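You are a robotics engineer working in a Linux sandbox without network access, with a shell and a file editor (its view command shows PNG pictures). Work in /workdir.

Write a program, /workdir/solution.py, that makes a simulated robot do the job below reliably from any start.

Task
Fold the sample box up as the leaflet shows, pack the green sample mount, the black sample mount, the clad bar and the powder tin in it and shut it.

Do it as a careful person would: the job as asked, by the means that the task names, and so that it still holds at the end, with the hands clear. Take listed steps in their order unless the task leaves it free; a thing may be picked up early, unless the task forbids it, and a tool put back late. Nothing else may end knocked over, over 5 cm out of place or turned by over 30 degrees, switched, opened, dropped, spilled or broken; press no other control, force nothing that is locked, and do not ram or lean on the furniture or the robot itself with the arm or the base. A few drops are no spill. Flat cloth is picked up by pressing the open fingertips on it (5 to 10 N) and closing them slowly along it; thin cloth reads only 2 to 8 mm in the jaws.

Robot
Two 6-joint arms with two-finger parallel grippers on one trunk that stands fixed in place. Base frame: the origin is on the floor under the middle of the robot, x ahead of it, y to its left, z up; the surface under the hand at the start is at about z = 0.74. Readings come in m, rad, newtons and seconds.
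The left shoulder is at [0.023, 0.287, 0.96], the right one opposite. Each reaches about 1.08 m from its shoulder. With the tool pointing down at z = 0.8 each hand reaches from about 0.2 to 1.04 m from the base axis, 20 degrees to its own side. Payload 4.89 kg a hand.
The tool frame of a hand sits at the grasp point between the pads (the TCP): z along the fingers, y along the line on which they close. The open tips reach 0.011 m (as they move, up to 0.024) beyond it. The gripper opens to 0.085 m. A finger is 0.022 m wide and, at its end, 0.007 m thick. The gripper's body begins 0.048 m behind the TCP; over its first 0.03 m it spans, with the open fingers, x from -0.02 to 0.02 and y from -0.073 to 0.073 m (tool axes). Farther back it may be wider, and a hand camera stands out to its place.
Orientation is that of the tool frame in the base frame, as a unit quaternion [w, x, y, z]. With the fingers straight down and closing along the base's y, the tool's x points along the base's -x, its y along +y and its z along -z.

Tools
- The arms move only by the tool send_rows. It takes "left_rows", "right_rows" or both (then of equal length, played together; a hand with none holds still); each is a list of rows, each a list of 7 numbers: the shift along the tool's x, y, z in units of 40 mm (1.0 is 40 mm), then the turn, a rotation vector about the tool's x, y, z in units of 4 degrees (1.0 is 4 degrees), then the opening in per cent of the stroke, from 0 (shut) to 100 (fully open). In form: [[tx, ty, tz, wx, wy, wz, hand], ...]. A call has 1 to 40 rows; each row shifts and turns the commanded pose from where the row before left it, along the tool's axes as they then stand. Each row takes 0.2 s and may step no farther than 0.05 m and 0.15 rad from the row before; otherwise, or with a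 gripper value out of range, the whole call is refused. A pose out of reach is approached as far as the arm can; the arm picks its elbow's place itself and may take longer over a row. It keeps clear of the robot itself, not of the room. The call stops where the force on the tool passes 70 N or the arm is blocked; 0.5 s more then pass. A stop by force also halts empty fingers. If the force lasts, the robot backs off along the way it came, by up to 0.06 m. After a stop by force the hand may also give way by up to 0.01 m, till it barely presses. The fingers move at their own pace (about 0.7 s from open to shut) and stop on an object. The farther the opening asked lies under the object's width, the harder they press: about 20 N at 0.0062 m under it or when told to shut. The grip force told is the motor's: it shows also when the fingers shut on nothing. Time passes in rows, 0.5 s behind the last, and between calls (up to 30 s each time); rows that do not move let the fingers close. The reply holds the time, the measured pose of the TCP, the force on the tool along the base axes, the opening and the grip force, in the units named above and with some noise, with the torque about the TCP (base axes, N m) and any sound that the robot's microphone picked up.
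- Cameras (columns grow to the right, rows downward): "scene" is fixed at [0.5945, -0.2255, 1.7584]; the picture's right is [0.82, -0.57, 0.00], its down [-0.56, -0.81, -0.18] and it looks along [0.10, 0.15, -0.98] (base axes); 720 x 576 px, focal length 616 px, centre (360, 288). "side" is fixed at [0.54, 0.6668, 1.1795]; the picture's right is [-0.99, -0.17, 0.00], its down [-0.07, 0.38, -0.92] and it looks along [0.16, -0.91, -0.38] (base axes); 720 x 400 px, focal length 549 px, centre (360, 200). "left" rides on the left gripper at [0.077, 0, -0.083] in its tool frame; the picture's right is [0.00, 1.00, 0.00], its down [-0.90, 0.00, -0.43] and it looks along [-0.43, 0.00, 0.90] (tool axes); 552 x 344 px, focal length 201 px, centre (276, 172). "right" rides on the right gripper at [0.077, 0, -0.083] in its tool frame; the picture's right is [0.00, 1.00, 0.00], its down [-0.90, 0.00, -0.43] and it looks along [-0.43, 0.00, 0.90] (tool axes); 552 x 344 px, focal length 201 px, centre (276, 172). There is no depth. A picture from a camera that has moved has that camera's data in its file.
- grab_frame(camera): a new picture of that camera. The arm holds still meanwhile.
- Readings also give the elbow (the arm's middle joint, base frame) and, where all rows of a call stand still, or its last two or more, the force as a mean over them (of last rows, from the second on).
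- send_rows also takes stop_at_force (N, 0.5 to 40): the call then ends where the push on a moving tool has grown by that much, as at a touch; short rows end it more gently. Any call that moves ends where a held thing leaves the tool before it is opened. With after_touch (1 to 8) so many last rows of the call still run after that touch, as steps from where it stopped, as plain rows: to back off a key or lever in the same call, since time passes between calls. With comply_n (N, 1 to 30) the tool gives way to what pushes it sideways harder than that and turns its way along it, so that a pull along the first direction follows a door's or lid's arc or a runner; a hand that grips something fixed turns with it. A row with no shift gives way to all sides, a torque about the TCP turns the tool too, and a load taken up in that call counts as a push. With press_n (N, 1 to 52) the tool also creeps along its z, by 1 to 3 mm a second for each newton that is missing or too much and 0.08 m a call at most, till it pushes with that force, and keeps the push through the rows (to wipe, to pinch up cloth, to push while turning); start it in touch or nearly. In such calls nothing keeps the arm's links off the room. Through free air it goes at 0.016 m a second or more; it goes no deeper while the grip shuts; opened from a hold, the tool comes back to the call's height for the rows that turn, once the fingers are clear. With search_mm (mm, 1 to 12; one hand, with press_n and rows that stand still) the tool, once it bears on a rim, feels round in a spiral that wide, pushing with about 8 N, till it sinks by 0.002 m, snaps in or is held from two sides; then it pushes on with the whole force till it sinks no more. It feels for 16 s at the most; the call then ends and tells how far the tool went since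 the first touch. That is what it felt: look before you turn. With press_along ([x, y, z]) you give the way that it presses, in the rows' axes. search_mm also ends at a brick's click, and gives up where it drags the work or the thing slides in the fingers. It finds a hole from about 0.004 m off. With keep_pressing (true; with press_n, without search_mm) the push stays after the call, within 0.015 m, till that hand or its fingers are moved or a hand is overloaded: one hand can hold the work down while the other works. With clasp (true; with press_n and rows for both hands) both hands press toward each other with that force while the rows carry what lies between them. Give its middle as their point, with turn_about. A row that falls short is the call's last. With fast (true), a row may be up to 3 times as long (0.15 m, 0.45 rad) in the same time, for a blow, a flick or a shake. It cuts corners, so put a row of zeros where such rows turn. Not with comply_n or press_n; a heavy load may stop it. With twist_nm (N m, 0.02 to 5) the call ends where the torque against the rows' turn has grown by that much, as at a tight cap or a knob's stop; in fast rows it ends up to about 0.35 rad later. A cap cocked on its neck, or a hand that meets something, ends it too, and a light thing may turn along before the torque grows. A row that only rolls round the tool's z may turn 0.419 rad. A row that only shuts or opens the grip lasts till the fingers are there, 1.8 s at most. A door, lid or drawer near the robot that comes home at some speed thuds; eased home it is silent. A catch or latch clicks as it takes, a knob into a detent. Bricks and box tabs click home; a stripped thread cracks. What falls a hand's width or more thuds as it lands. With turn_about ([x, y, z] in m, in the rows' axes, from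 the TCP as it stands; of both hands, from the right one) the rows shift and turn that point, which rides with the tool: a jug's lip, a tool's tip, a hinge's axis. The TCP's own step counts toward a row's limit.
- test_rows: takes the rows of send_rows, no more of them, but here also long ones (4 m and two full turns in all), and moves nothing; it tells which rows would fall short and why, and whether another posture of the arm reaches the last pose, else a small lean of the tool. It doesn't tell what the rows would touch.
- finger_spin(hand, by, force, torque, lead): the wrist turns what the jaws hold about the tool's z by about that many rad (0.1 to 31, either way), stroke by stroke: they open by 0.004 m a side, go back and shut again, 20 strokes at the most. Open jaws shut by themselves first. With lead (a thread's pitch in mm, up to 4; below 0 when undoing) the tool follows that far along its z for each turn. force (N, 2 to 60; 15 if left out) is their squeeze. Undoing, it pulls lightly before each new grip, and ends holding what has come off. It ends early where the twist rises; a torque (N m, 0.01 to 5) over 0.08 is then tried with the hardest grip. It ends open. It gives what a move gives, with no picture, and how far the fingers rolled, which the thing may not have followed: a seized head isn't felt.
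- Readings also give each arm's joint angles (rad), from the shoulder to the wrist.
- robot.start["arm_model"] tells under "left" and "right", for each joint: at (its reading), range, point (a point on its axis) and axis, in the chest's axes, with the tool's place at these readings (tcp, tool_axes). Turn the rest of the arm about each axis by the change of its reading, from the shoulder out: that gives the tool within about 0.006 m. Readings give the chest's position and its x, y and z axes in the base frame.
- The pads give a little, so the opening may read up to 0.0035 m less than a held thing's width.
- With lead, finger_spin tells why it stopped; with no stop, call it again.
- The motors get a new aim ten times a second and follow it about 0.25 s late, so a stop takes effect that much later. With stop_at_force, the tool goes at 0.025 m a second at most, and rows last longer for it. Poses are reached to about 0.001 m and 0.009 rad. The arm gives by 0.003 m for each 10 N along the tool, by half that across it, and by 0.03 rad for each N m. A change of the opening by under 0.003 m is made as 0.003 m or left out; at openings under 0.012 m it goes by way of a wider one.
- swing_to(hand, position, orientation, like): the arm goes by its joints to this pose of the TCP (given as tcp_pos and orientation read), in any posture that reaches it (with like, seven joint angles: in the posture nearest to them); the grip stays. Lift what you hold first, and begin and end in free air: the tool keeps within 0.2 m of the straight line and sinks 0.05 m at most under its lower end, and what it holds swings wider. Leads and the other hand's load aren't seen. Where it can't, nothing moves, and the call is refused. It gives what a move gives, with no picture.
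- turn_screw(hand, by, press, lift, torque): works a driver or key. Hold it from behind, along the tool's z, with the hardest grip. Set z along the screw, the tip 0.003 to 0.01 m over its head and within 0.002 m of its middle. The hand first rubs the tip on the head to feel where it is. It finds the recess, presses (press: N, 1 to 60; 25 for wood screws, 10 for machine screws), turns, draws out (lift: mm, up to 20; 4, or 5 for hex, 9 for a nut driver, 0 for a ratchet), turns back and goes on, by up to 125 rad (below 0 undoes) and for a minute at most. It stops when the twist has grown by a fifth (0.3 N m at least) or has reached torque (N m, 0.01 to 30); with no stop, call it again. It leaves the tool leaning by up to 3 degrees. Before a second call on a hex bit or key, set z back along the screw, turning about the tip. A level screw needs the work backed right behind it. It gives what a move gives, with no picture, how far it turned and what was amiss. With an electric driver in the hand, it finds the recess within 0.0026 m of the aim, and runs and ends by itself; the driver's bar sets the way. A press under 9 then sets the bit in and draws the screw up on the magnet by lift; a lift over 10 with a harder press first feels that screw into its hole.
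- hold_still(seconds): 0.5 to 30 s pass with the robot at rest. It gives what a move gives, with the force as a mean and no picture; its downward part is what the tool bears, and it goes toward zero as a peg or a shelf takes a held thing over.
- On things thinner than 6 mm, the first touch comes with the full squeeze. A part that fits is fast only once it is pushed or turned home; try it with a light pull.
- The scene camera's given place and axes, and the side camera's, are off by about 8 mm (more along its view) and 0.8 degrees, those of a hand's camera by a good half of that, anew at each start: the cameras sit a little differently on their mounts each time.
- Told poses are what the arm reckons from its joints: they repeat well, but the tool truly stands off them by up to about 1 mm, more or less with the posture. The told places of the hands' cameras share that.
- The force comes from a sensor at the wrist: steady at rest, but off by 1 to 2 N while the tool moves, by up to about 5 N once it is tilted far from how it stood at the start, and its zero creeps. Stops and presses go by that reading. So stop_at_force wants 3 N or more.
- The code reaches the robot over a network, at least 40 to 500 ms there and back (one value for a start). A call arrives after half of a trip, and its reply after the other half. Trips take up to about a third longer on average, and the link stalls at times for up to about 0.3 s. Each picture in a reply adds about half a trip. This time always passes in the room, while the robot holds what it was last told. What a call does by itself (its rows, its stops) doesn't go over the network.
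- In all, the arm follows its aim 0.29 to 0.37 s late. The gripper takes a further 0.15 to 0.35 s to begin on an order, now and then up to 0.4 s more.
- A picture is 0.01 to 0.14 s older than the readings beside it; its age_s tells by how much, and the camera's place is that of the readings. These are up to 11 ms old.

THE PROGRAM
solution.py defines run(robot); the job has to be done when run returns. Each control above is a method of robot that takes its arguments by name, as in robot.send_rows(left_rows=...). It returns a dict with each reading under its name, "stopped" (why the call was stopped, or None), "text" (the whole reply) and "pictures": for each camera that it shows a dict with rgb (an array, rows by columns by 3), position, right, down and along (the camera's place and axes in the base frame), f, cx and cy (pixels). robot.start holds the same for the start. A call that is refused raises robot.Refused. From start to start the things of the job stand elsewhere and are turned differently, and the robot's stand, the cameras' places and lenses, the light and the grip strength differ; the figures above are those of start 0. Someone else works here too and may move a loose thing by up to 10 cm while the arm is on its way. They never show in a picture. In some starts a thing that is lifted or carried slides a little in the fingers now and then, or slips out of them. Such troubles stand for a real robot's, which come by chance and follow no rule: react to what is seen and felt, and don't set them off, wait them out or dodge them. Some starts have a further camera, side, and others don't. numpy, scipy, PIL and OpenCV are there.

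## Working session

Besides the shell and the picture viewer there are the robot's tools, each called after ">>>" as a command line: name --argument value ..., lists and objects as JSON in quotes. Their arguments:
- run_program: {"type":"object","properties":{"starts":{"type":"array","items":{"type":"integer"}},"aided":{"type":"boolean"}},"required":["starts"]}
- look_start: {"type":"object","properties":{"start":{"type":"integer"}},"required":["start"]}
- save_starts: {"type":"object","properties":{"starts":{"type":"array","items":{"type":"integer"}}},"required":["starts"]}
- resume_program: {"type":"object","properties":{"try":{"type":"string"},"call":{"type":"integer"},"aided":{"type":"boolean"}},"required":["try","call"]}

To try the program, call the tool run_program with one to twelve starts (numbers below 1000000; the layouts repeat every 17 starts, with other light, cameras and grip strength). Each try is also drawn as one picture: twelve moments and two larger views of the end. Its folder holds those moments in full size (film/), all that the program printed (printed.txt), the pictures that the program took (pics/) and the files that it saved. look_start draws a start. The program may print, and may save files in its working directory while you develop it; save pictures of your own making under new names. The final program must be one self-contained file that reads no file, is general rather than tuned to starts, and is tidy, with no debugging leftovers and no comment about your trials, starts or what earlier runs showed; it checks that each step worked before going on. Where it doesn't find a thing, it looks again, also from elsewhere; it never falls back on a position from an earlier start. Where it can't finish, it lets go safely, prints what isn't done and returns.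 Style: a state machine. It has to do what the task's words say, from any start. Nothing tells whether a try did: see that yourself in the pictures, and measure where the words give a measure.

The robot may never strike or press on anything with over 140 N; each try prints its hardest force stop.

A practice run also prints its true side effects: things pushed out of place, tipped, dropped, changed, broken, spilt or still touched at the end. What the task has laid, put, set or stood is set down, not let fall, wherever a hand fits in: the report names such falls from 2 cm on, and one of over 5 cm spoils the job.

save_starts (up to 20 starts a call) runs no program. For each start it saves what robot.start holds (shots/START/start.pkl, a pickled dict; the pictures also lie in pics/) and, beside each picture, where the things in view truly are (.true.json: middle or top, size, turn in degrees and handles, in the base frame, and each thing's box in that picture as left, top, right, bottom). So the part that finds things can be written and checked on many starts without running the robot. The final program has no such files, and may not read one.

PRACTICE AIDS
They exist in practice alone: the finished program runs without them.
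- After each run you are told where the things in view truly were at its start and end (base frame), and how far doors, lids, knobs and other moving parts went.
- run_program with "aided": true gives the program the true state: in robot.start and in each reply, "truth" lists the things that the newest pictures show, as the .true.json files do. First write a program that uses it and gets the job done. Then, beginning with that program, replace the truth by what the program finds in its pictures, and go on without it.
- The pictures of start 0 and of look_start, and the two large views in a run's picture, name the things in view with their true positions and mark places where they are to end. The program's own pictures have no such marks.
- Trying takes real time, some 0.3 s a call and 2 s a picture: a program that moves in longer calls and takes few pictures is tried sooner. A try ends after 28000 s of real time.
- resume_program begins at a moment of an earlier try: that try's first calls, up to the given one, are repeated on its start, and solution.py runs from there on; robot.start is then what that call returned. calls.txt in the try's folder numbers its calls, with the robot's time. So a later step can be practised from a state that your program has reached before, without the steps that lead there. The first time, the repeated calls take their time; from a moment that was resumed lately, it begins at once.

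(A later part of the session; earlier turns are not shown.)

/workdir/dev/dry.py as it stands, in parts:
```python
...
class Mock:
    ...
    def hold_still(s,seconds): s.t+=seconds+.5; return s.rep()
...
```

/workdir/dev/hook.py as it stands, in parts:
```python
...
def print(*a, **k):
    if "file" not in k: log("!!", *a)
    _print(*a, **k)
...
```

```bash
cd /workdir && grep -n "    def hold" -A32 solution.py | head -70; grep -n "HOLD_FLOOR" solution.py; grep -n "^class Hands" -A175 solution.py
```

```text
1384:    def hold(self, hold):
1385-        """Pins the box to the table with one hand's shut fingers."""
1386-        if self.holding == hold:
1387-            return
1388-        self.let_go()
1389-        axes = down(hold.camera, hold.lean, hold.toward)
1390-        self.hands.travel(self.headroom(), **{hold.hand: self.at((hold.x, hold.y, 60), axes)})
1391-        self.look(*HANDS)
1392-        self.hands.move(hold.hand, self.at((hold.x, hold.y, 60), axes))
1393-        self.hands.lower(**{hold.hand: self.at((hold.x, hold.y, 9), axes)})
1394-        self.hands.press(hold.hand, hold.force)
1395-        self.hands.press(hold.hand, hold.force, self.hands.force(hold.hand) * (0.4, 0.4, 0))
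1396-        if self.hands.force(hold.hand)[2] < 0.7 * hold.force or self.hands.tip(hold.hand)[2] > 10:
1397-            raise Trouble("the box is not pinned down")
1398-        self.holding = hold
1399-
1400-    def place(self, *next_state):
1401-        """One stroke that slides the box toward its station: with two hands while it is flat."""
1402-        goal = strokes(self.box, self.station(next_state))[0]
1403-        self.let_go()
1404-        if self.is_flat():
1405-            fingers = drag_grips(self.box, goal, self.table, self.hands.arms)
1406-        else:
1407-            fingers = {"left": (vec(20, 0, 0), down(120, 15))}
1408-        self.hands.travel(self.headroom(), **{
1409-            hand: self.at(point + 60 * Z, axes) for hand, (point, axes) in fingers.items()})
1410-        self.look(*fingers)
1411-        self.hands.move_both({hand: [self.at(point + z * Z, axes) for z in (60, 40)]
1412-                              for hand, (point, axes) in fingers.items()})
1413-        self.hands.lower(**{hand: self.at(point + 11 * Z, axes) for hand, (point, axes) in fingers.items()})
1414-        for hand in fingers:
1415-            if not self.hands.feel(hand, -12 * Z):
1416-                raise Trouble("no card under the finger")
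--
1807:    def hold_front_wall(self, right):
1808-        """Pins the box by its front wall with the left hand, and brings the right to this pose."""
1809-        self.hands.travel(self.headroom(), left=self.at_front_wall(-71, 52, y=58), right=right)
1810-        self.hands.press("left", 14)
1811-        if not 34 < self.hands.tip("left")[2] < 45:
1812-            raise Trouble("the front wall is not under the finger")
1813-
1814-    def squeeze_flap(self):
1815-        """Tips the lid forward and squeezes the flap against it, so that the flap stays square."""
1816-        hands = self.hands
1817-
1818-        def over(back, lid, behind, above, step):
1819-            x, z = vec(*on_lid(back, lid, 143, 0)) + (behind, above)
1820-            return self.straddle((x - 84, z), (x, z), step, -40)
1821-
1822-        def at(flap, slack=0.0, back=90.0, roll=0.0):
1823-            """The fingers roll on the lid and on the flap's edge; sliding, they would buckle the lid."""
1824-            behind, across = vec(-50, -CARD / 2, 0), heading(12 + 0.43 * flap + roll)
1825-            span = min((32 * heading(flap) - behind) @ across + slack, 84)
1826-            tips = behind + span * across, behind
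1827-            return self.straddle(*(on_lid(back, 25, 143 + u, w) for u, w, _ in tips), 4, -40)
1828-
1829-        self.let_go()
1830-        self.look(*HANDS)
1831-        back, lid = self.folds["back wall"], self.folds["lid"]
1832-        self.hold_front_wall(over(back, lid, 16, 55, 40))
1833-        self.expect({"back wall": 48.0, "lid": 23.0, "flap": 98.0})
1834-        forward = [over(angle, lid, 2, -18, 8) for angle in np.linspace(back, 85 - lid, 4)]
1835-        hands.move("right", over(back, lid, 16, -18, 15), *forward, at(65, 40, 68, 15), at(65, 20))
1836-        for flap in range(65, 170, 20):
1837-            hands.move("right", at(flap), at(flap))
1838-        hands.wait(7)
1839-        hands.move("right", *[at(flap, 10) for flap in (165, 145, 125, 105, 85)])
1070:HOLD_FLOOR = {hand: Hold(hand, 35, 45 * s, 90 * s, 12, 90 * s, 48) for hand, s in SIDE.items()}
1077:    "right side": Crease("right", HOLD_FLOOR["left"], 39.5, 152, 90, 72),
1078:    "left side": Crease("left", HOLD_FLOOR["right"], 39.5, 152, 90, 72),
1503:        self.hold(HOLD_FLOOR[OTHER[hand]])
1527:        self.hold(HOLD_FLOOR["left"])
1572:        self.hold(HOLD_FLOOR["left"])
794:class Hands:
795-    """Moves the two hands through poses given in table coordinates."""
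796-
797-    GIVE = vec(0.2, 0.2, 0.4)  # mm per newton along the tool's axes
798-
799-    def __init__(self, robot):
800-        self.robot = robot
801-        self.reply = robot.start
802-        self.arms = {hand: Arm(robot.start, hand) for hand in HANDS}
803-        self.aim = {hand: self.measured(hand) for hand in HANDS}
804-        self.clicks = 0
805-
806-    def measured(self, hand):
807-        w, *xyz = self.reply[hand + "_orientation"]
808-        return Pose(from_base(self.reply[hand + "_tcp_pos"]), Rotation.from_quat([*xyz, w]).as_matrix(),
809-                    min(self.opening(hand), STROKE))
810-
811-    def opening(self, hand):
812-        return max(0.0, 1000 * self.reply[hand + "_opening"])
813-
814-    def force(self, hand):
815-        return np.array(self.reply[hand + "_contact_force"])
816-
817-    def tip(self, hand, edge=(0, 0, 0)):
818-        pose = self.measured(hand)
819-        return pose.point + pose.axes @ (vec(*edge) + Z * tip_length(pose.opening))
820-
821-    def balls(self, hand):
822-        angles = np.array(self.reply[hand + "_joint angles"])[Arm.JOINTS]
823-        return np.vstack([self.arms[hand].balls(angles), gripper_balls(self.measured(hand))])
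824-
825-    def take_aim(self, hand, loaded=True):
826-        """Reckons the arm's aim anew from where the tool is and what pushes it."""
827-        point, axes, *_ = self.measured(hand)
828-        if loaded:
829-            point = point - axes @ (self.GIVE * (axes.T @ self.force(hand)))
830-        self.aim[hand] = Pose(point, axes, self.aim[hand].opening)
831-
832-    def listen(self, reply):
833-        self.clicks += sum(line.count("click") for line in reply["text"].split("\n") if "heard" in line)
834-        return reply
835-
836-    def picture(self, camera):
837-        return self.listen(self.robot.grab_frame(camera=camera))["pictures"][camera]
838-
839-    def wait(self, seconds):
840-        self.reply = self.listen(self.robot.hold_still(seconds=seconds))
841-
842-    def row_poses(self, ways):
843-        """Cuts the ways into rows; hands that move together keep step from pose to pose."""
844-        now, rows = {hand: self.aim[hand] for hand in ways}, []
845-        for k in range(max(map(len, ways.values()))):
846-            goal = {hand: way[min(k, len(way) - 1)] for hand, way in ways.items()}
847-            twist = {h: Rotation.from_matrix(now[h].axes.T @ goal[h].axes).as_rotvec() for h in ways}
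848-            count = int(np.ceil(max(max(np.linalg.norm(goal[h].point - now[h].point) / goal[h].step,
849-                                        np.linalg.norm(twist[h]) / 0.13, 1) for h in ways) - 1e-6))
850-            for t in np.arange(1, count + 1) / count:
851-                rows.append({h: Pose(now[h].point + t * (goal[h].point - now[h].point),
852-                                     now[h].axes @ Rotation.from_rotvec(t * twist[h]).as_matrix(),
853-                                     now[h].opening + t * (goal[h].opening - now[h].opening))
854-                             for h in ways})
855-            now = goal
856-        return rows
857-
858-    def row(self, hand, pose):
859-        last, self.aim[hand] = self.aim[hand], pose
860-        twist = Rotation.from_matrix(last.axes.T @ pose.axes).as_rotvec()
861-        return [*map(float, last.axes.T @ (pose.point - last.point) / 40),
862-                *map(float, np.degrees(twist) / 4), float(np.clip(100 * pose.opening / STROKE, 0, 100))]
863-
864-    def move_both(self, ways, holding=False, **options):
865-        """Plays the ways. Tells whether a touch, or the loss of what the hand is holding, cut them short.
866-
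867-        Card that merely slides off the fingers also stops a call; the ways then go on from there.
868-        """
869-        rows = self.row_poses(ways)
870-        for first in range(0, len(rows), 40):
871-            steps = {hand + "_rows": [self.row(hand, row[hand]) for row in rows[first:first + 40]] for hand in ways}
872-            self.reply = self.listen(self.robot.send_rows(**steps, **options))
873-            stop = self.reply["stopped"]
874-            meant = {hand: self.aim[hand].point for hand in ways}
875-            if stop or "press_n" in options:
876-                for hand in ways:
877-                    self.take_aim(hand)
878-            if stop and "left the tool" in stop:
879-                played = sum(map(int, re.findall(r"stopped in row (\d+)", self.reply["text"])[:1]))
880-                rest = rows[np.clip(first + played - 1, first, len(rows) - 1):]
881-                return holding or self.move_both({hand: [row[hand] for row in rest] for hand in ways}, **options)
882-            if stop and "changed" in stop and "stop_at_force" in options:
883-                return True
884-            if stop:
885-                raise Trouble(stop)
886-            for hand in ways:
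887-                if "press_n" not in options and np.linalg.norm(self.measured(hand).point - meant[hand]) > 35:
888-                    self.take_aim(hand)
889-                    raise Trouble(f"the {hand} hand fell short")
890-        return False
891-
892-    def move(self, hand, *poses, **options):
893-        return self.move_both({hand: poses}, **options)
894-
895-    def shift(self, hand, by, step=40.0, **options):
896-        pose = self.aim[hand]
897-        return self.move(hand, pose._replace(point=pose.point + by, step=step), **options)
898-
899-    def feel(self, hand, by, force=4.0):
900-        """Moves gently until something is touched; tells whether it was."""
901-        return self.shift(hand, by, 3.0, stop_at_force=force)
902-
903-    def lower(self, **goals):
904-        """Brings the hands down gently through what should be free air."""
905-        if self.move_both({hand: slow(5, goal) for hand, goal in goals.items()}, stop_at_force=7):
906-            raise Trouble("the fingers came down on something")
907-
908-    def grip(self, hand, opening, rows=4):
909-        self.move(hand, *[self.aim[hand]._replace(opening=opening)] * rows)
910-
911-    def press(self, hand, force, shift=(0, 0, 0)):
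912-        """Presses straight down, and keeps pressing until the hand is moved."""
913-        pose = self.aim[hand]
914-        self.move(hand, *[pose._replace(point=pose.point + shift)] * 6, press_n=force, keep_pressing=True,
915-                  press_along=[float(v) for v in pose.axes.T @ -Z])
916-
917-    def travel_way(self, hand, goal, height):
918-        """Up, across with the fingertips at least this high, and down to the goal."""
919-        start, end = (self.arms[hand].within_reach(raised(pose, max(0, height + 6 - gripper_balls(pose)[4:, 2].min())))
920-                      for pose in (self.aim[hand]._replace(step=40.0), goal._replace(step=40.0)))
921-        middle = Pose((start.point + end.point) / 2, down(180), end.opening)
922-        if Rotation.from_matrix(start.axes.T @ end.axes).magnitude() > 2.0:
923-            return [start, middle, end, goal]
924-        return [start, end, end, goal]
925-
926-    def travel(self, height, **goals):
927-        self.move_both({hand: self.travel_way(hand, goal, height) for hand, goal in goals.items()})
928-        for hand in goals:
929-            if np.linalg.norm(self.measured(hand).point - self.aim[hand].point) > 2.5:
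930-                self.take_aim(hand, loaded=False)
931-                self.move(hand, goals[hand])
932-
933-
934-# ---------------------------------------------------------------- planning
935-
936-PIVOT = vec(30, 0, 0)
937-WORK_SPACE = np.array([(-200, -165, 0), (325, -165, 0), (325, 165, 0), (-200, 165, 0)], float)
938-CARRY_HEIGHT = 49.0
939-UNDER_LID = 32.0
940-Grasp = namedtuple("Grasp", "hand width camera lean")
941-
942-
943-def stations(table):
944-    """Where the box is worked on: with its front over the table's edge, and with its lid in reach."""
945-    x, y = np.clip(600, table.front + 100, table.front + 125), min(-150, table.line - 170)
946-    return Place(x, y, 5), Place(min(x, 600), y, 5)
947-
948-
949-def between(start, end, count):
950-    """Places that take the blank from one place to another, turning it about its pivot."""
951-    a, b = start.to_table(PIVOT), end.to_table(PIVOT)
952-    return [about_pivot(a + t * (b - a), start.yaw + t * wrap(end.yaw - start.yaw))
953-            for t in np.arange(1, count + 1) / count]
954-
955-
956-def about_pivot(point, yaw):
957-    return Place(*(point - turn(Z, yaw) @ PIVOT)[:2], wrap(yaw))
958-
959-
960-def strokes(start, goal):
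961-    """The places between strokes. A wide turn is made on the spot, with the lid going round the right."""
962-    twist = (goal.yaw - start.yaw + 150) % 360 - 150
963-    if abs(twist) <= 45:
964-        return [goal]
965-    spot, count = goal.to_table(PIVOT) - 25 * Y, int(np.ceil(abs(twist) / 55))
966-    there = int(np.linalg.norm(start.to_table(PIVOT) - spot) < 50)
967-    return [about_pivot(spot, start.yaw + twist * k / count) for k in range(there, count)] + [goal]
968-
969-
```

```bash
cd /workdir && ls runs/066_start185/film; ls runs/066_start185/pics | grep png | tr '\n' ' ' | cut -c1-2500; echo; sed -n 95,215p runs/066_start185/calls.txt | tr '\n' ';'
```

```text
00_0s.png
01_123s.png
02_248s.png
03_451s.png
04_577s.png
05_677s.png
06_784s.png
07_858s.png
08_934s.png
09_1104s.png
10_1121s.png
11_1198s.png
000_left.png 000_right.png 000_scene.png 000_side.png 002_scene.png 005_right.png 007_right.png 011_left.png 014_left.png 017_scene.png 020_scene.png 023_left.png 036_scene.png 039_left.png 055_left.png 056_right.png 057_scene.png 067_scene.png 068_left.png 069_right.png 070_scene.png 073_left.png 074_right.png 075_scene.png 084_scene.png 085_left.png 086_right.png 087_scene.png 090_left.png 091_right.png 092_scene.png 099_left.png 100_right.png 101_scene.png 119_left.png 120_right.png 121_scene.png 126_left.png 127_right.png 128_scene.png 135_left.png 136_right.png 137_scene.png 154_left.png 155_right.png 156_scene.png 158_left.png 159_right.png 160_scene.png 175_scene.png 177_left.png 178_right.png 179_scene.png 182_left.png 183_right.png 184_scene.png 190_left.png 191_right.png 192_scene.png 201_left.png 202_right.png 203_scene.png 207_left.png 208_right.png 209_scene.png 215_left.png 216_right.png 217_scene.png 231_left.png 232_right.png 233_scene.png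 235_left.png 236_right.png 237_scene.png 247_left.png 248_right.png 249_scene.png 251_left.png 252_right.png 253_scene.png 286_left.png 287_right.png 288_scene.png 292_left.png 293_scene.png 300_scene.png 301_left.png 302_right.png 303_scene.png 306_left.png 307_scene.png 314_scene.png 315_left.png 316_right.png 317_scene.png 320_left.png 321_right.png 322_scene.png 328_left.png 329_right.png 330_scene.png 342_left.png 343_right.png 344_scene.png 348_left.png 349_right.png 350_scene.png 356_left.png 357_right.png 358_scene.png 371_left.png 372_right.png 373_scene.png 377_left.png 378_right.png 379_scene.png 385_left.png 386_right.png 387_scene.png 397_left.png 398_right.png 399_scene.png 402_left.png 403_right.png 404_scene.png 410_left.png 411_right.png 412_scene.png 421_left.png 422_right.png 423_scene.png 426_left.png 427_right.png 428_scene.png 435_left.png 436_right.png 437_scene.png 447_left.png 448_right.png 449_scene.png 452_left.png 453_scene.png 460_scene.png 461_left.png 462_right.png 463_scene.png 466_scene.png 468_left.png 476_scene.png 478_left.png 479_right.png 480_scene.png 482_scene.png 484_left.png 495_scene.png 498_left.png 509_scene.png 511_scene.png 513_right.png 523_scene.png 525_right.png 535_scene.png 537_right.png 547_left.png 548_right.png 549_scene.png 564_left.png 565_right.png 566_scene.png 568_scene.png 571_left.png 572_right.png 573_scene.png 599_left.png 600_right.png 601_scene.png 

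95 190.3 s hold_still;96 192.2 s send_rows;97 194.1 s send_rows;98 194.1 s grab_frame;99 194.2 s grab_frame;100 194.3 s grab_frame;101 204.2 s send_rows;102 205.1 s send_rows;103 209.0 s send_rows;104 209.1 s grab_frame;105 209.2 s grab_frame;106 209.3 s grab_frame;107 210.4 s send_rows;108 213.4 s send_rows;109 215.3 s send_rows;110 217.2 s send_rows;111 221.8 s send_rows;112 221.9 s grab_frame;113 222.0 s grab_frame;114 222.1 s grab_frame;115 223.3 s send_rows;116 225.5 s send_rows;117 227.0 s send_rows;118 227.9 s send_rows;119 229.0 s send_rows;120 230.5 s send_rows;121 235.2 s send_rows;122 240.3 s send_rows;123 243.8 s send_rows;124 247.4 s hold_still;125 248.3 s send_rows;126 252.9 s hold_still;127 254.8 s send_rows;128 256.5 s send_rows;129 256.6 s grab_frame;130 256.7 s grab_frame;131 256.8 s grab_frame;132 262.7 s send_rows;133 262.7 s grab_frame;134 262.9 s grab_frame;135 263.0 s grab_frame;136 264.5 s send_rows;137 267.1 s send_rows;138 271.4 s send_rows;139 276.9 s hold_still;140 279.2 s send_rows;141 280.9 s send_rows;142 283.4 s send_rows;143 287.3 s send_rows;144 290.4 s send_rows;145 293.1 s send_rows;146 297.8 s send_rows;147 298.7 s send_rows;148 298.8 s grab_frame;149 306.4 s send_rows;150 306.4 s grab_frame;151 306.6 s grab_frame;152 306.7 s grab_frame;153 313.1 s send_rows;154 317.0 s send_rows;155 317.1 s grab_frame;156 317.2 s grab_frame;157 317.3 s grab_frame;158 318.4 s send_rows;159 321.4 s send_rows;160 323.3 s send_rows;161 325.2 s send_rows;162 329.8 s send_rows;163 329.9 s grab_frame;164 330.0 s grab_frame;165 330.1 s grab_frame;166 331.8 s send_rows;167 334.2 s send_rows;168 338.0 s send_rows;169 343.5 s hold_still;170 345.8 s send_rows;171 349.6 s send_rows;172 351.1 s send_rows;173 351.1 s grab_frame;174 351.2 s grab_frame;175 351.4 s grab_frame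;176 360.8 s send_rows;177 361.7 s send_rows;178 365.4 s send_rows;179 365.5 s grab_frame;180 365.6 s grab_frame;181 365.7 s grab_frame;182 366.9 s send_rows;183 369.9 s send_rows;184 371.8 s send_rows;185 373.7 s send_rows;186 378.6 s send_rows;187 378.6 s grab_frame;188 378.7 s grab_frame;189 378.9 s grab_frame;190 380.4 s send_rows;191 382.9 s send_rows;192 387.2 s send_rows;193 392.8 s hold_still;194 395.1 s send_rows;195 396.8 s send_rows;196 399.3 s send_rows;197 403.7 s send_rows;198 409.2 s hold_still;199 411.5 s send_rows;200 415.2 s send_rows;201 416.8 s send_rows;202 416.8 s grab_frame;203 416.9 s grab_frame;204 417.1 s grab_frame;205 426.0 s send_rows;206 426.1 s grab_frame;207 426.2 s grab_frame;208 426.3 s grab_frame;209 427.7 s send_rows;210 430.1 s send_rows;211 431.6 s send_rows;212 440.3 s send_rows;213 445.9 s send_rows;214 451.4 s hold_still;215 454.9 s send_rows;
```

```bash
cd /workdir && python3 - <<'EOF'
from PIL import Image, ImageDraw
r='runs/066_start185/pics/'
names=['160_scene','175_scene','179_scene','158_left','177_left','178_right']
out=Image.new('RGB',(1560,860))
for k,n in enumerate(names):
    im=Image.open(r+n+'.png').convert('RGB')
    if 'scene' in n:
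        im=im.crop((120,170,440,490)).resize((520,520),Image.LANCZOS); pos=(k*520,0)
    else:
        im=im.resize((520,324),Image.LANCZOS); pos=((k-3)*520,525)
    ImageDraw.Draw(im).text((3,3),n,fill=(255,255,0))
    out.paste(im,pos)
out.save('dev/o.png')
EOF
```

```text
(no output)
```

View /workdir/dev/o.png

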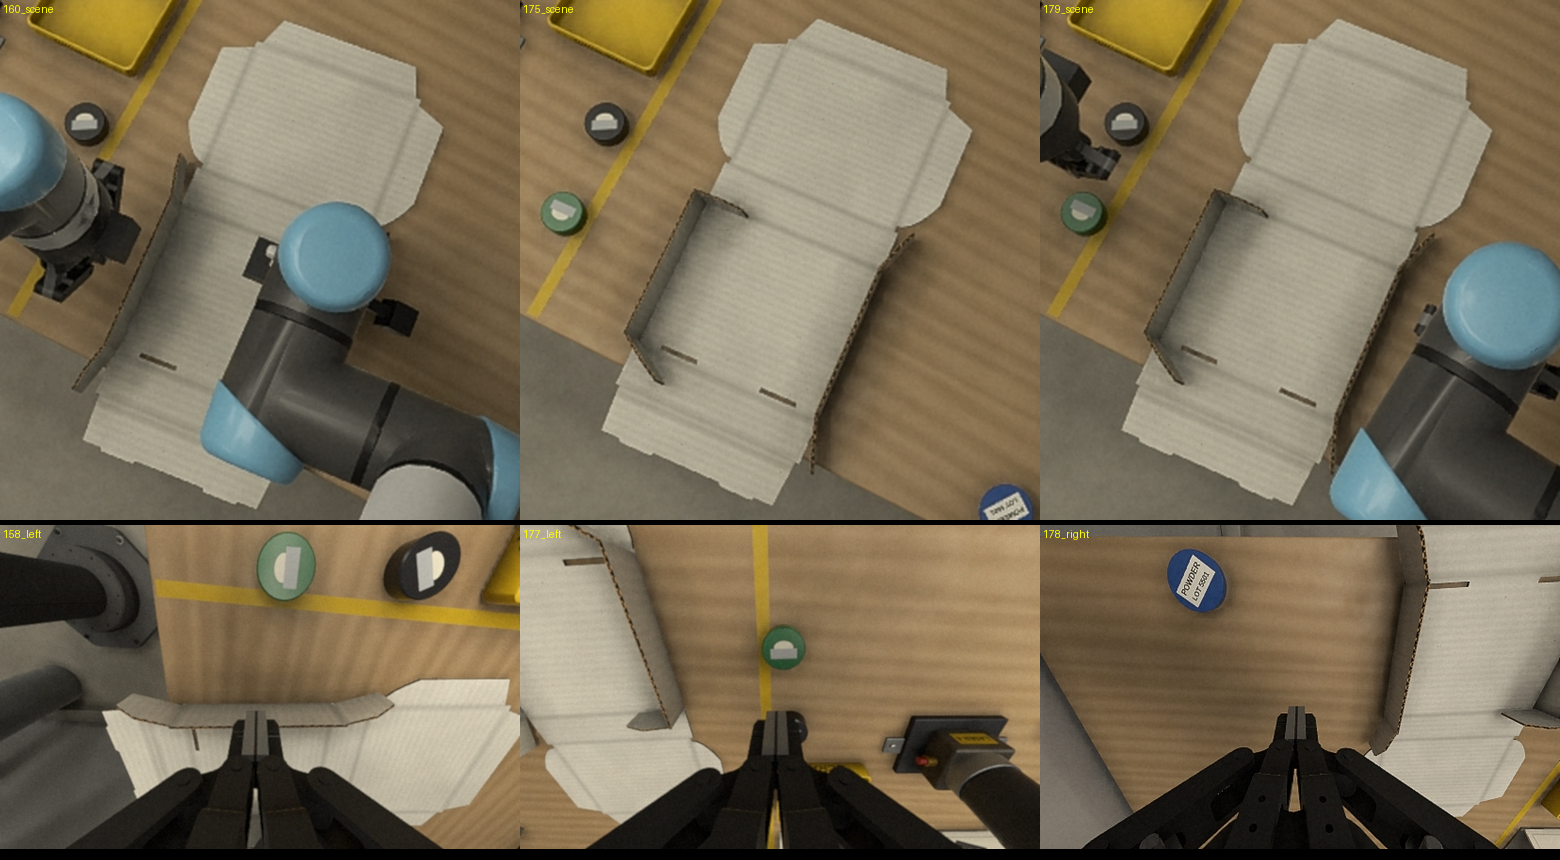

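```bash
cd /workdir && cp solution.py dev/final_v9.py && md5sum dev/final_v9.py && cat > solution.py <<'EOF'
def run(robot):
    print(robot.start["text"])
    for cam in ("scene", "left", "right", "side"):
        try:
            robot.grab_frame(camera=cam)
        except Exception as e:
            print(cam, e)
    print(robot.hold_still(seconds=1)["text"])
EOF
```

```text
cd1a05db2a2c04fbe1b57c2028691a2a  dev/final_v9.py
```

>>> resume_program --try "066_start185" --call 146

```text
start 185: the program ran to its end; ended at 300 s after 5 calls; force stops 1, the hardest at 70 N; side effects: none; picture: runs/067_start185/film.png
truly, at the start (base frame, m): sample box middle [0.731, -0.256, 0.741], turned -82.0 degrees; green sample mount middle [0.647, -0.032, 0.75], turned 92.0 degrees; sample box inside top [0.733, -0.256, 0.743], turned -82.0 degrees; black sample mount middle [0.864, -0.048, 0.75], turned -61.0 degrees; clad bar middle [0.974, -0.405, 0.749], turned -41.0 degrees; powder tin middle [0.588, -0.436, 0.752], turned 143.0 degrees; outer cone middle [0.78, 0.265, 0.876], turned -90.0 degrees; union nut middle [0.78, 0.265, 0.839], turned -90.0 degrees; scrap tray middle [0.86, 0.11, 0.752], turned -90.0 degrees; sample box right front ear middle [0.649, -0.379, 0.741], turned to 0.0 degrees (shut 90.0, open 0.0); sample box left side middle [0.716, -0.146, 0.741], turned to 0.0 degrees (shut 90.0, open 0.0); sample box left front ear middle [0.62, -0.159, 0.741], turned to 0.0 degrees (shut 90.0, open 0.0); sample box inner wall middle [0.591, -0.275, 0.741], turned to 0.0 degrees (shut 90.0, open 0.0); sample box left back ear middle [0.811, -0.134, 0.741], turned to 0.0 degrees (shut 90.0, open 0.0); burnt lens middle [0.75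, 0.405, 0.748], turned -90.0 degrees; sample box wall top middle [0.613, -0.272, 0.741], turned to 0.0 degrees (shut 90.0, open 0.0)
truly, at the end (base frame, m): sample box middle [0.655, -0.151, 0.741], turned -87.0 degrees; green sample mount middle [0.651, 0.057, 0.75], turned 92.0 degrees; sample box inside top [0.657, -0.151, 0.743], turned -87.0 degrees; black sample mount middle [0.748, 0.066, 0.75], turned -61.0 degrees; clad bar middle [0.974, -0.405, 0.749], turned -41.0 degrees; powder tin middle [0.588, -0.436, 0.752], turned 143.0 degrees; sample box right front ear middle [0.565, -0.257, 0.761], turned to -19.3 degrees (shut 90.0, open 0.0); sample box inner wall middle [0.514, -0.159, 0.741], turned to -0.0 degrees (shut 90.0, open 0.0); sample box wall top middle [0.536, -0.158, 0.741], turned to -0.0 degrees (shut 90.0, open 0.0); sample box front wall middle [0.559, -0.157, 0.741], turned to -0.0 degrees (shut 90.0, open 0.0); sample box right side middle [0.661, -0.243, 0.761], turned to 88.1 degrees (shut 90.0, open 0.0); sample box left front ear middle [0.565, -0.083, 0.763], turned to 57.3 degrees (shut 90.0, open 0.0)
truly, parts that move: sample box right front ear turns from 90 (shut) to 0 (open) degrees: 0 at the start, -42.4 to 0 on the way, -19.3 at the end; sample box left side turns from 90 (shut) to 0 (open) degrees: 0 at the start, -0.2 to 148.3 on the way, 83.5 at the end; sample box left front ear turns from 90 (shut) to 0 (open) degrees: 0 at the start, -36.1 to 95.2 on the way, 57.3 at the end; sample box inner wall turns from 90 (shut) to 0 (open) degrees: 0 at the start, 0 to 0 on the way, -0 at the end; sample box left back ear turns from 90 (shut) to 0 (open) degrees: 0 at the start, -36.1 to 156.1 on the way, 90.2 at the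 end; sample box wall top turns from 90 (shut) to 0 (open) degrees: 0 at the start, 0 to 0 on the way, -0 at the end; sample box front wall turns from 90 (shut) to 0 (open) degrees: -0 at the start, -0 to -0 on the way, -0 at the end; sample box right side turns from 90 (shut) to 0 (open) degrees: 0 at the start, -0.1 to 149.9 on the way, 88.1 at the end
clock: 297.8
left_tcp_pos: [0.328, 0.3993, 1.0019]
left_orientation: [0.0, -0.001, 1.0, 0.0]
left_contact_force: [0.5, 0.3, 1.0]
left_mean force: [-0.31, 0.64, 0.83]
left_wrist_torque: [-0.04, 0.06, 0.0]
left_opening: 0.0
left_gripper_force: 25.9
left_joint angles: [-0.445, -0.642, 0.0, 2.358, 1.714, 1.571, -0.443]
left_elbow: [-0.1669, 0.304, 1.2999]
right_tcp_pos: [0.309, -0.3598, 0.9993]
right_orientation: [-0.001, 0.0, 1.0, 0.0]
right_contact_force: [0.1, 1.1, -0.6]
right_mean force: [-0.71, 0.72, -0.46]
right_wrist_torque: [-0.15, 0.03, 0.0]
right_opening: 0.0
right_gripper_force: 25.6
right_joint angles: [-0.311, -0.689, 0.0, 2.379, 1.688, 1.573, -0.311]
right_elbow: [-0.1951, -0.3311, 1.2879]
left joints allow a turn about the tool's z of: [2.618, -3.491]
right joints allow a turn about the tool's z of: [3.316, -2.618]
chest position: [-0.0001, -0.0, 0.96]
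chest axes: [[1.0, 0.0, 0.0], [0.0, 1.0, 0.0], [0.0, 0.0, 1.0]]
stops so far: 1, the hardest at 70 N
clock: 299.8
left_tcp_pos: [0.3281, 0.3994, 1.002]
left_orientation: [0.0, -0.001, 1.0, 0.0]
left_contact_force: [0.4, 0.0, 1.1]
left_mean force: [0.39, -0.11, 1.01]
left_wrist_torque: [0.01, 0.04, 0.01]
left_opening: 0.0
left_gripper_force: 25.4
left_joint angles: [-0.445, -0.642, 0.0, 2.358, 1.714, 1.571, -0.443]
left_elbow: [-0.1669, 0.304, 1.2999]
right_tcp_pos: [0.3091, -0.3598, 0.9994]
right_orientation: [-0.001, 0.0, 1.0, 0.0]
right_contact_force: [0.2, 1.0, -0.5]
right_mean force: [0.16, 1.23, -0.43]
right_wrist_torque: [-0.14, 0.06, 0.0]
right_opening: 0.0
right_gripper_force: 25.9
right_joint angles: [-0.311, -0.689, 0.0, 2.379, 1.688, 1.573, -0.312]
right_elbow: [-0.1951, -0.3311, 1.2879]
chest position: [-0.0001, -0.0, 0.96]
chest axes: [[1.0, 0.0, 0.0], [0.0, 1.0, 0.0], [0.0, 0.0, 1.0]]
stops so far: 1, the hardest at 70 N
```

```bash
cd /workdir && cp dev/final_v9.py solution.py && md5sum solution.py && ls runs | tail -3
```

```text
cd1a05db2a2c04fbe1b57c2028691a2a  solution.py
066_start216
066_start218
067_start185
```

```bash
cd /workdir && cp runs/067_start185/solution.py solution.py && cat solution.py
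```

```text
def run(robot):
    print(robot.start["text"])
    for cam in ("scene", "left", "right", "side"):
        try:
            robot.grab_frame(camera=cam)
        except Exception as e:
            print(cam, e)
    print(robot.hold_still(seconds=1)["text"])
```

>>> resume_program --try "066_start185" --call 143

```text
start 185: the program ran to its end; ended at 289 s after 5 calls; force stops 1, the hardest at 70 N; side effects: lab box is still touched; lab box left front ear is still touched; picture: runs/068_start185/film.png
truly, at the start (base frame, m): sample box middle [0.731, -0.256, 0.741], turned -82.0 degrees; green sample mount middle [0.647, -0.032, 0.75], turned 92.0 degrees; sample box inside top [0.733, -0.256, 0.743], turned -82.0 degrees; black sample mount middle [0.864, -0.048, 0.75], turned -61.0 degrees; clad bar middle [0.974, -0.405, 0.749], turned -41.0 degrees; powder tin middle [0.588, -0.436, 0.752], turned 143.0 degrees; outer cone middle [0.78, 0.265, 0.876], turned -90.0 degrees; union nut middle [0.78, 0.265, 0.839], turned -90.0 degrees; scrap tray middle [0.86, 0.11, 0.752], turned -90.0 degrees; sample box right front ear middle [0.649, -0.379, 0.741], turned to 0.0 degrees (shut 90.0, open 0.0); sample box left side middle [0.716, -0.146, 0.741], turned to 0.0 degrees (shut 90.0, open 0.0); sample box left front ear middle [0.62, -0.159, 0.741], turned to 0.0 degrees (shut 90.0, open 0.0); sample box inner wall middle [0.591, -0.275, 0.741], turned to 0.0 degrees (shut 90.0, open 0.0); sample box left back ear middle [0.811, -0.134, 0.741], turned to 0.0 degrees (shut 90.0, open 0.0); burnt lens middle [0.75, 0.405, 0.748], turned -90.0 degrees; sample box wall top middle [0.613, -0.272, 0.741], turned to 0.0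 degrees (shut 90.0, open 0.0)
truly, at the end (base frame, m): sample box middle [0.655, -0.151, 0.741], turned -87.0 degrees; green sample mount middle [0.651, 0.057, 0.75], turned 92.0 degrees; sample box inside top [0.657, -0.151, 0.743], turned -87.0 degrees; black sample mount middle [0.748, 0.066, 0.75], turned -61.0 degrees; clad bar middle [0.974, -0.405, 0.749], turned -41.0 degrees; powder tin middle [0.588, -0.436, 0.752], turned 143.0 degrees; sample box left front ear middle [0.58, -0.087, 0.762], turned to 93.4 degrees (shut 90.0, open 0.0); sample box right side middle [0.661, -0.243, 0.761], turned to 88.1 degrees (shut 90.0, open 0.0); sample box front wall middle [0.559, -0.157, 0.742], turned to -0.0 degrees (shut 90.0, open 0.0); sample box wall top middle [0.536, -0.158, 0.742], turned to -0.0 degrees (shut 90.0, open 0.0); sample box right back ear middle [0.755, -0.245, 0.761], turned to -19.3 degrees (shut 90.0, open 0.0); sample box back wall middle [0.751, -0.146, 0.741], turned to 0.0 degrees (shut 90.0, open 0.0); sample box inner wall middle [0.514, -0.159, 0.741], turned to -0.0 degrees (shut 90.0, open 0.0); sample box left side middle [0.65, -0.059, 0.761], turned to 86.5 degrees (shut 90.0, open 0.0); sample box left back ear middle [0.724, -0.077, 0.762], turned to 90.2 degrees (shut 90.0, open 0.0); sample box right front ear middle [0.565, -0.257, 0.761], turned to -19.3 degrees (shut 90.0, open 0.0)
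truly, parts that move: sample box right front ear turns from 90 (shut) to 0 (open) degrees: 0 at the start, -42.4 to 0 on the way, -19.3 at the end; sample box left side turns from 90 (shut) to 0 (open) degrees: 0 at the start, -0.2 to 148.3 on the way, 86.5 at the end; sample box left front ear turns from 90 (shut) to 0 (open) degrees: 0 at the start, -36.1 to 95.2 on the way, 93.4 at the end; sample box inner wall turns from 90 (shut) to 0 (open) degrees: 0 at the start, 0 to 0 on the way, -0 at the end; sample box left back ear turns from 90 (shut) to 0 (open) degrees: 0 at the start, -36.1 to 156.1 on the way, 90.2 at the end; sample box wall top turns from 90 (shut) to 0 (open) degrees: 0 at the start, 0 to 0 on the way, -0 at the end; sample box front wall turns from 90 (shut) to 0 (open) degrees: -0 at the start, -0 to -0 on the way, -0 at the end; sample box right side turns from 90 (shut) to 0 (open) degrees: 0 at the start, -0.1 to 149.9 on the way, 88.1 at the end
clock: 287.3
left_tcp_pos: [0.5682, -0.1004, 0.7826]
left_orientation: [-0.004, 0.672, 0.741, -0.003]
left_contact_force: [0.9, 0.0, 1.0]
left_wrist_torque: [0.0, 0.16, 0.03]
left_opening: 0.0
left_gripper_force: 25.9
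left_joint angles: [0.611, 0.791, 0.0, 1.419, 2.203, 1.567, -0.862]
left_elbow: [0.3041, 0.241, 1.2589]
right_tcp_pos: [0.6906, -0.1986, 0.7674]
right_orientation: [-0.073, 0.733, -0.673, -0.062]
right_contact_force: [-1.7, 0.9, 5.6]
right_wrist_torque: [-0.1, 0.13, -0.01]
right_opening: 0.0
right_gripper_force: 21.8
right_joint angles: [0.065, 0.689, 0.0, 1.696, 2.405, 1.379, -1.588]
right_elbow: [0.3289, -0.3951, 1.2879]
left joints allow a turn about the tool's z of: [2.094, -3.84]
chest position: [-0.0002, -0.0, 0.96]
chest axes: [[1.0, 0.0001, 0.0002], [-0.0001, 1.0, 0.0], [-0.0002, 0.0, 1.0]]
stops so far: 1, the hardest at 70 N
stopped in row 17 (right hand): the force on the tool passed its limit at 70 N (the readings are from after the stop); the commanded pose is now the measured one
clock: 289.3
left_tcp_pos: [0.5679, -0.1002, 0.7825]
left_orientation: [-0.004, 0.672, 0.741, -0.003]
left_contact_force: [0.2, 0.2, 0.1]
left_mean force: [0.33, 0.41, 0.35]
left_wrist_torque: [-0.02, 0.06, 0.02]
left_opening: 0.0
left_gripper_force: 25.4
left_joint angles: [0.611, 0.791, 0.0, 1.419, 2.201, 1.566, -0.862]
left_elbow: [0.3029, 0.2411, 1.2591]
right_tcp_pos: [0.6911, -0.1987, 0.7675]
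right_orientation: [-0.074, 0.733, -0.673, -0.061]
right_contact_force: [-0.7, 0.6, 4.0]
right_mean force: [-0.7, 1.01, 4.08]
right_wrist_torque: [-0.05, 0.09, -0.01]
right_opening: 0.0
right_gripper_force: 22.2
right_joint angles: [0.065, 0.689, 0.0, 1.696, 2.407, 1.379, -1.588]
right_elbow: [0.3289, -0.3951, 1.2879]
chest position: [-0.0002, -0.0, 0.96]
chest axes: [[1.0, 0.0, 0.0001], [0.0, 1.0, 0.0], [-0.0001, 0.0, 1.0]]
stops so far: 1, the hardest at 70 N
```

```bash
cd /workdir && cp dev/final_v9.py solution.py && md5sum solution.py && ls runs | tail -3; ls runs/068_start185/pics
```

```text
cd1a05db2a2c04fbe1b57c2028691a2a  solution.py
066_start218
067_start185
068_start185
177_scene.json
177_scene.png
178_left.json
178_left.png
179_right.json
179_right.png
180_side.json
180_side.png
```

```bash
cd /workdir && python3 - <<'EOF'
from PIL import Image, ImageDraw
r='runs/068_start185/pics/'
out=Image.new('RGB',(1500,1100))
out.paste(Image.open(r+'177_scene.png').convert('RGB').crop((0,130,480,576)).resize((720,669),Image.LANCZOS),(0,0))
out.paste(Image.open(r+'180_side.png').convert('RGB'),(740,0))
out.paste(Image.open(r+'178_left.png').convert('RGB'),(0,700))
out.paste(Image.open(r+'179_right.png').convert('RGB'),(600,700))
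out.save('dev/o.png')
EOF
```

```text
(no output)
```

View /workdir/dev/o.png

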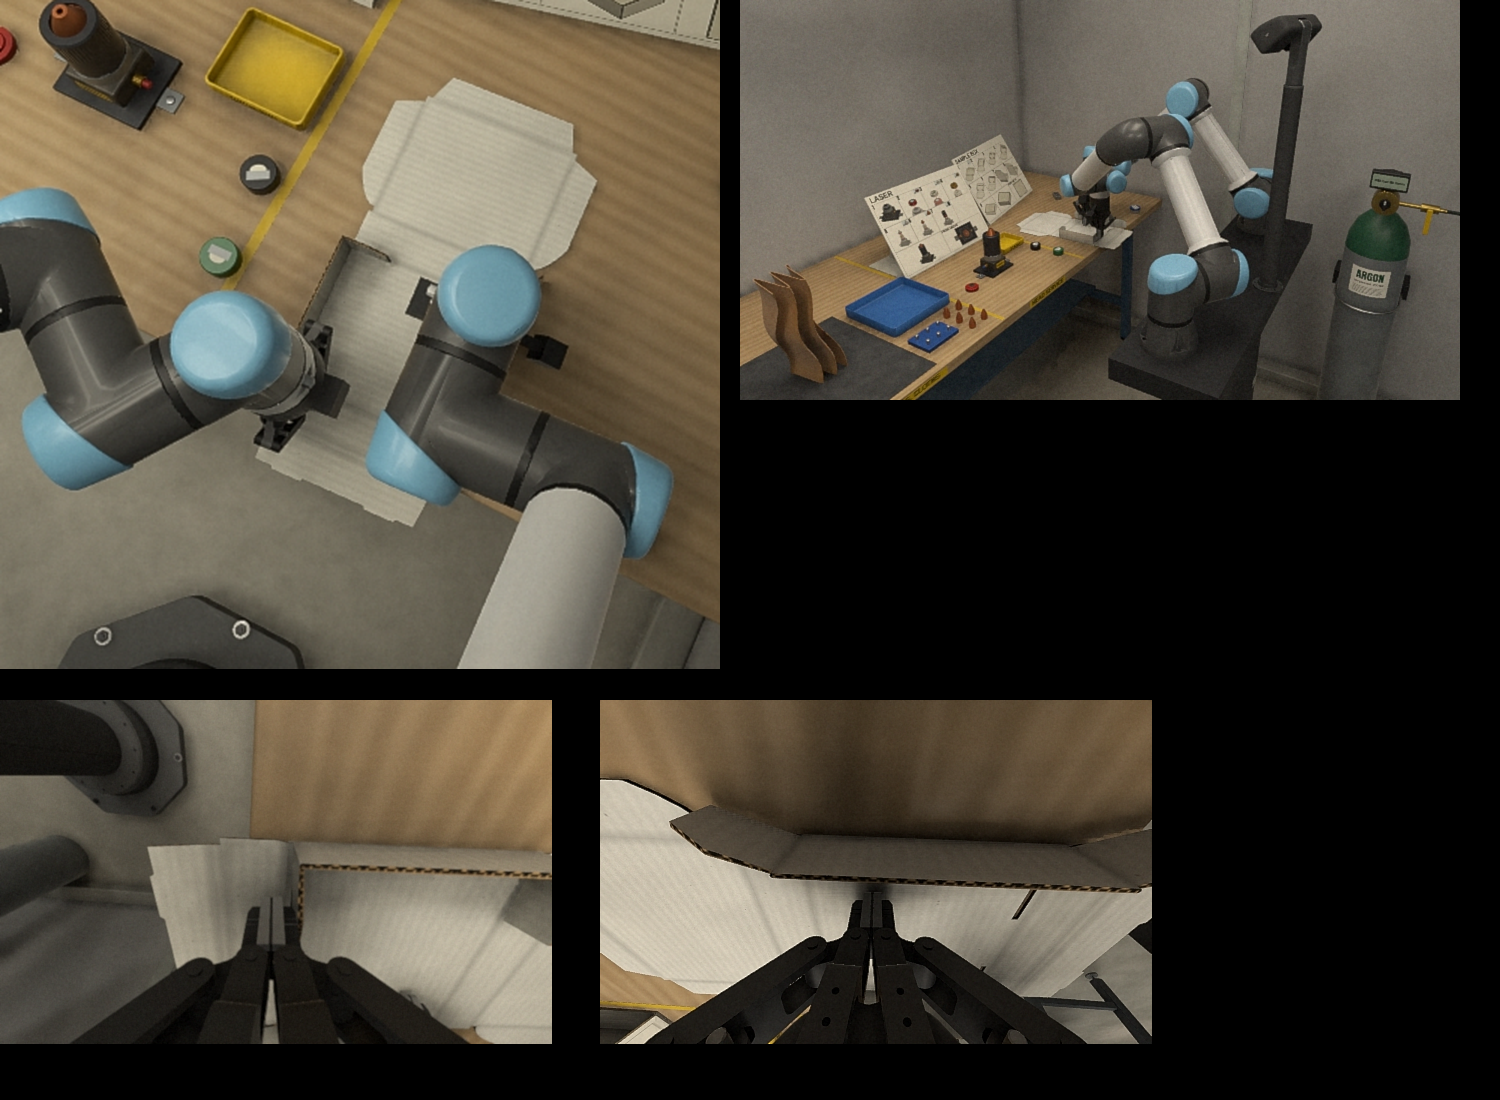

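```bash
cd /workdir && md5sum solution.py && cmp solution.py runs/066_start218/solution.py && echo identical
```

```text
cd1a05db2a2c04fbe1b57c2028691a2a  solution.py
identical
```

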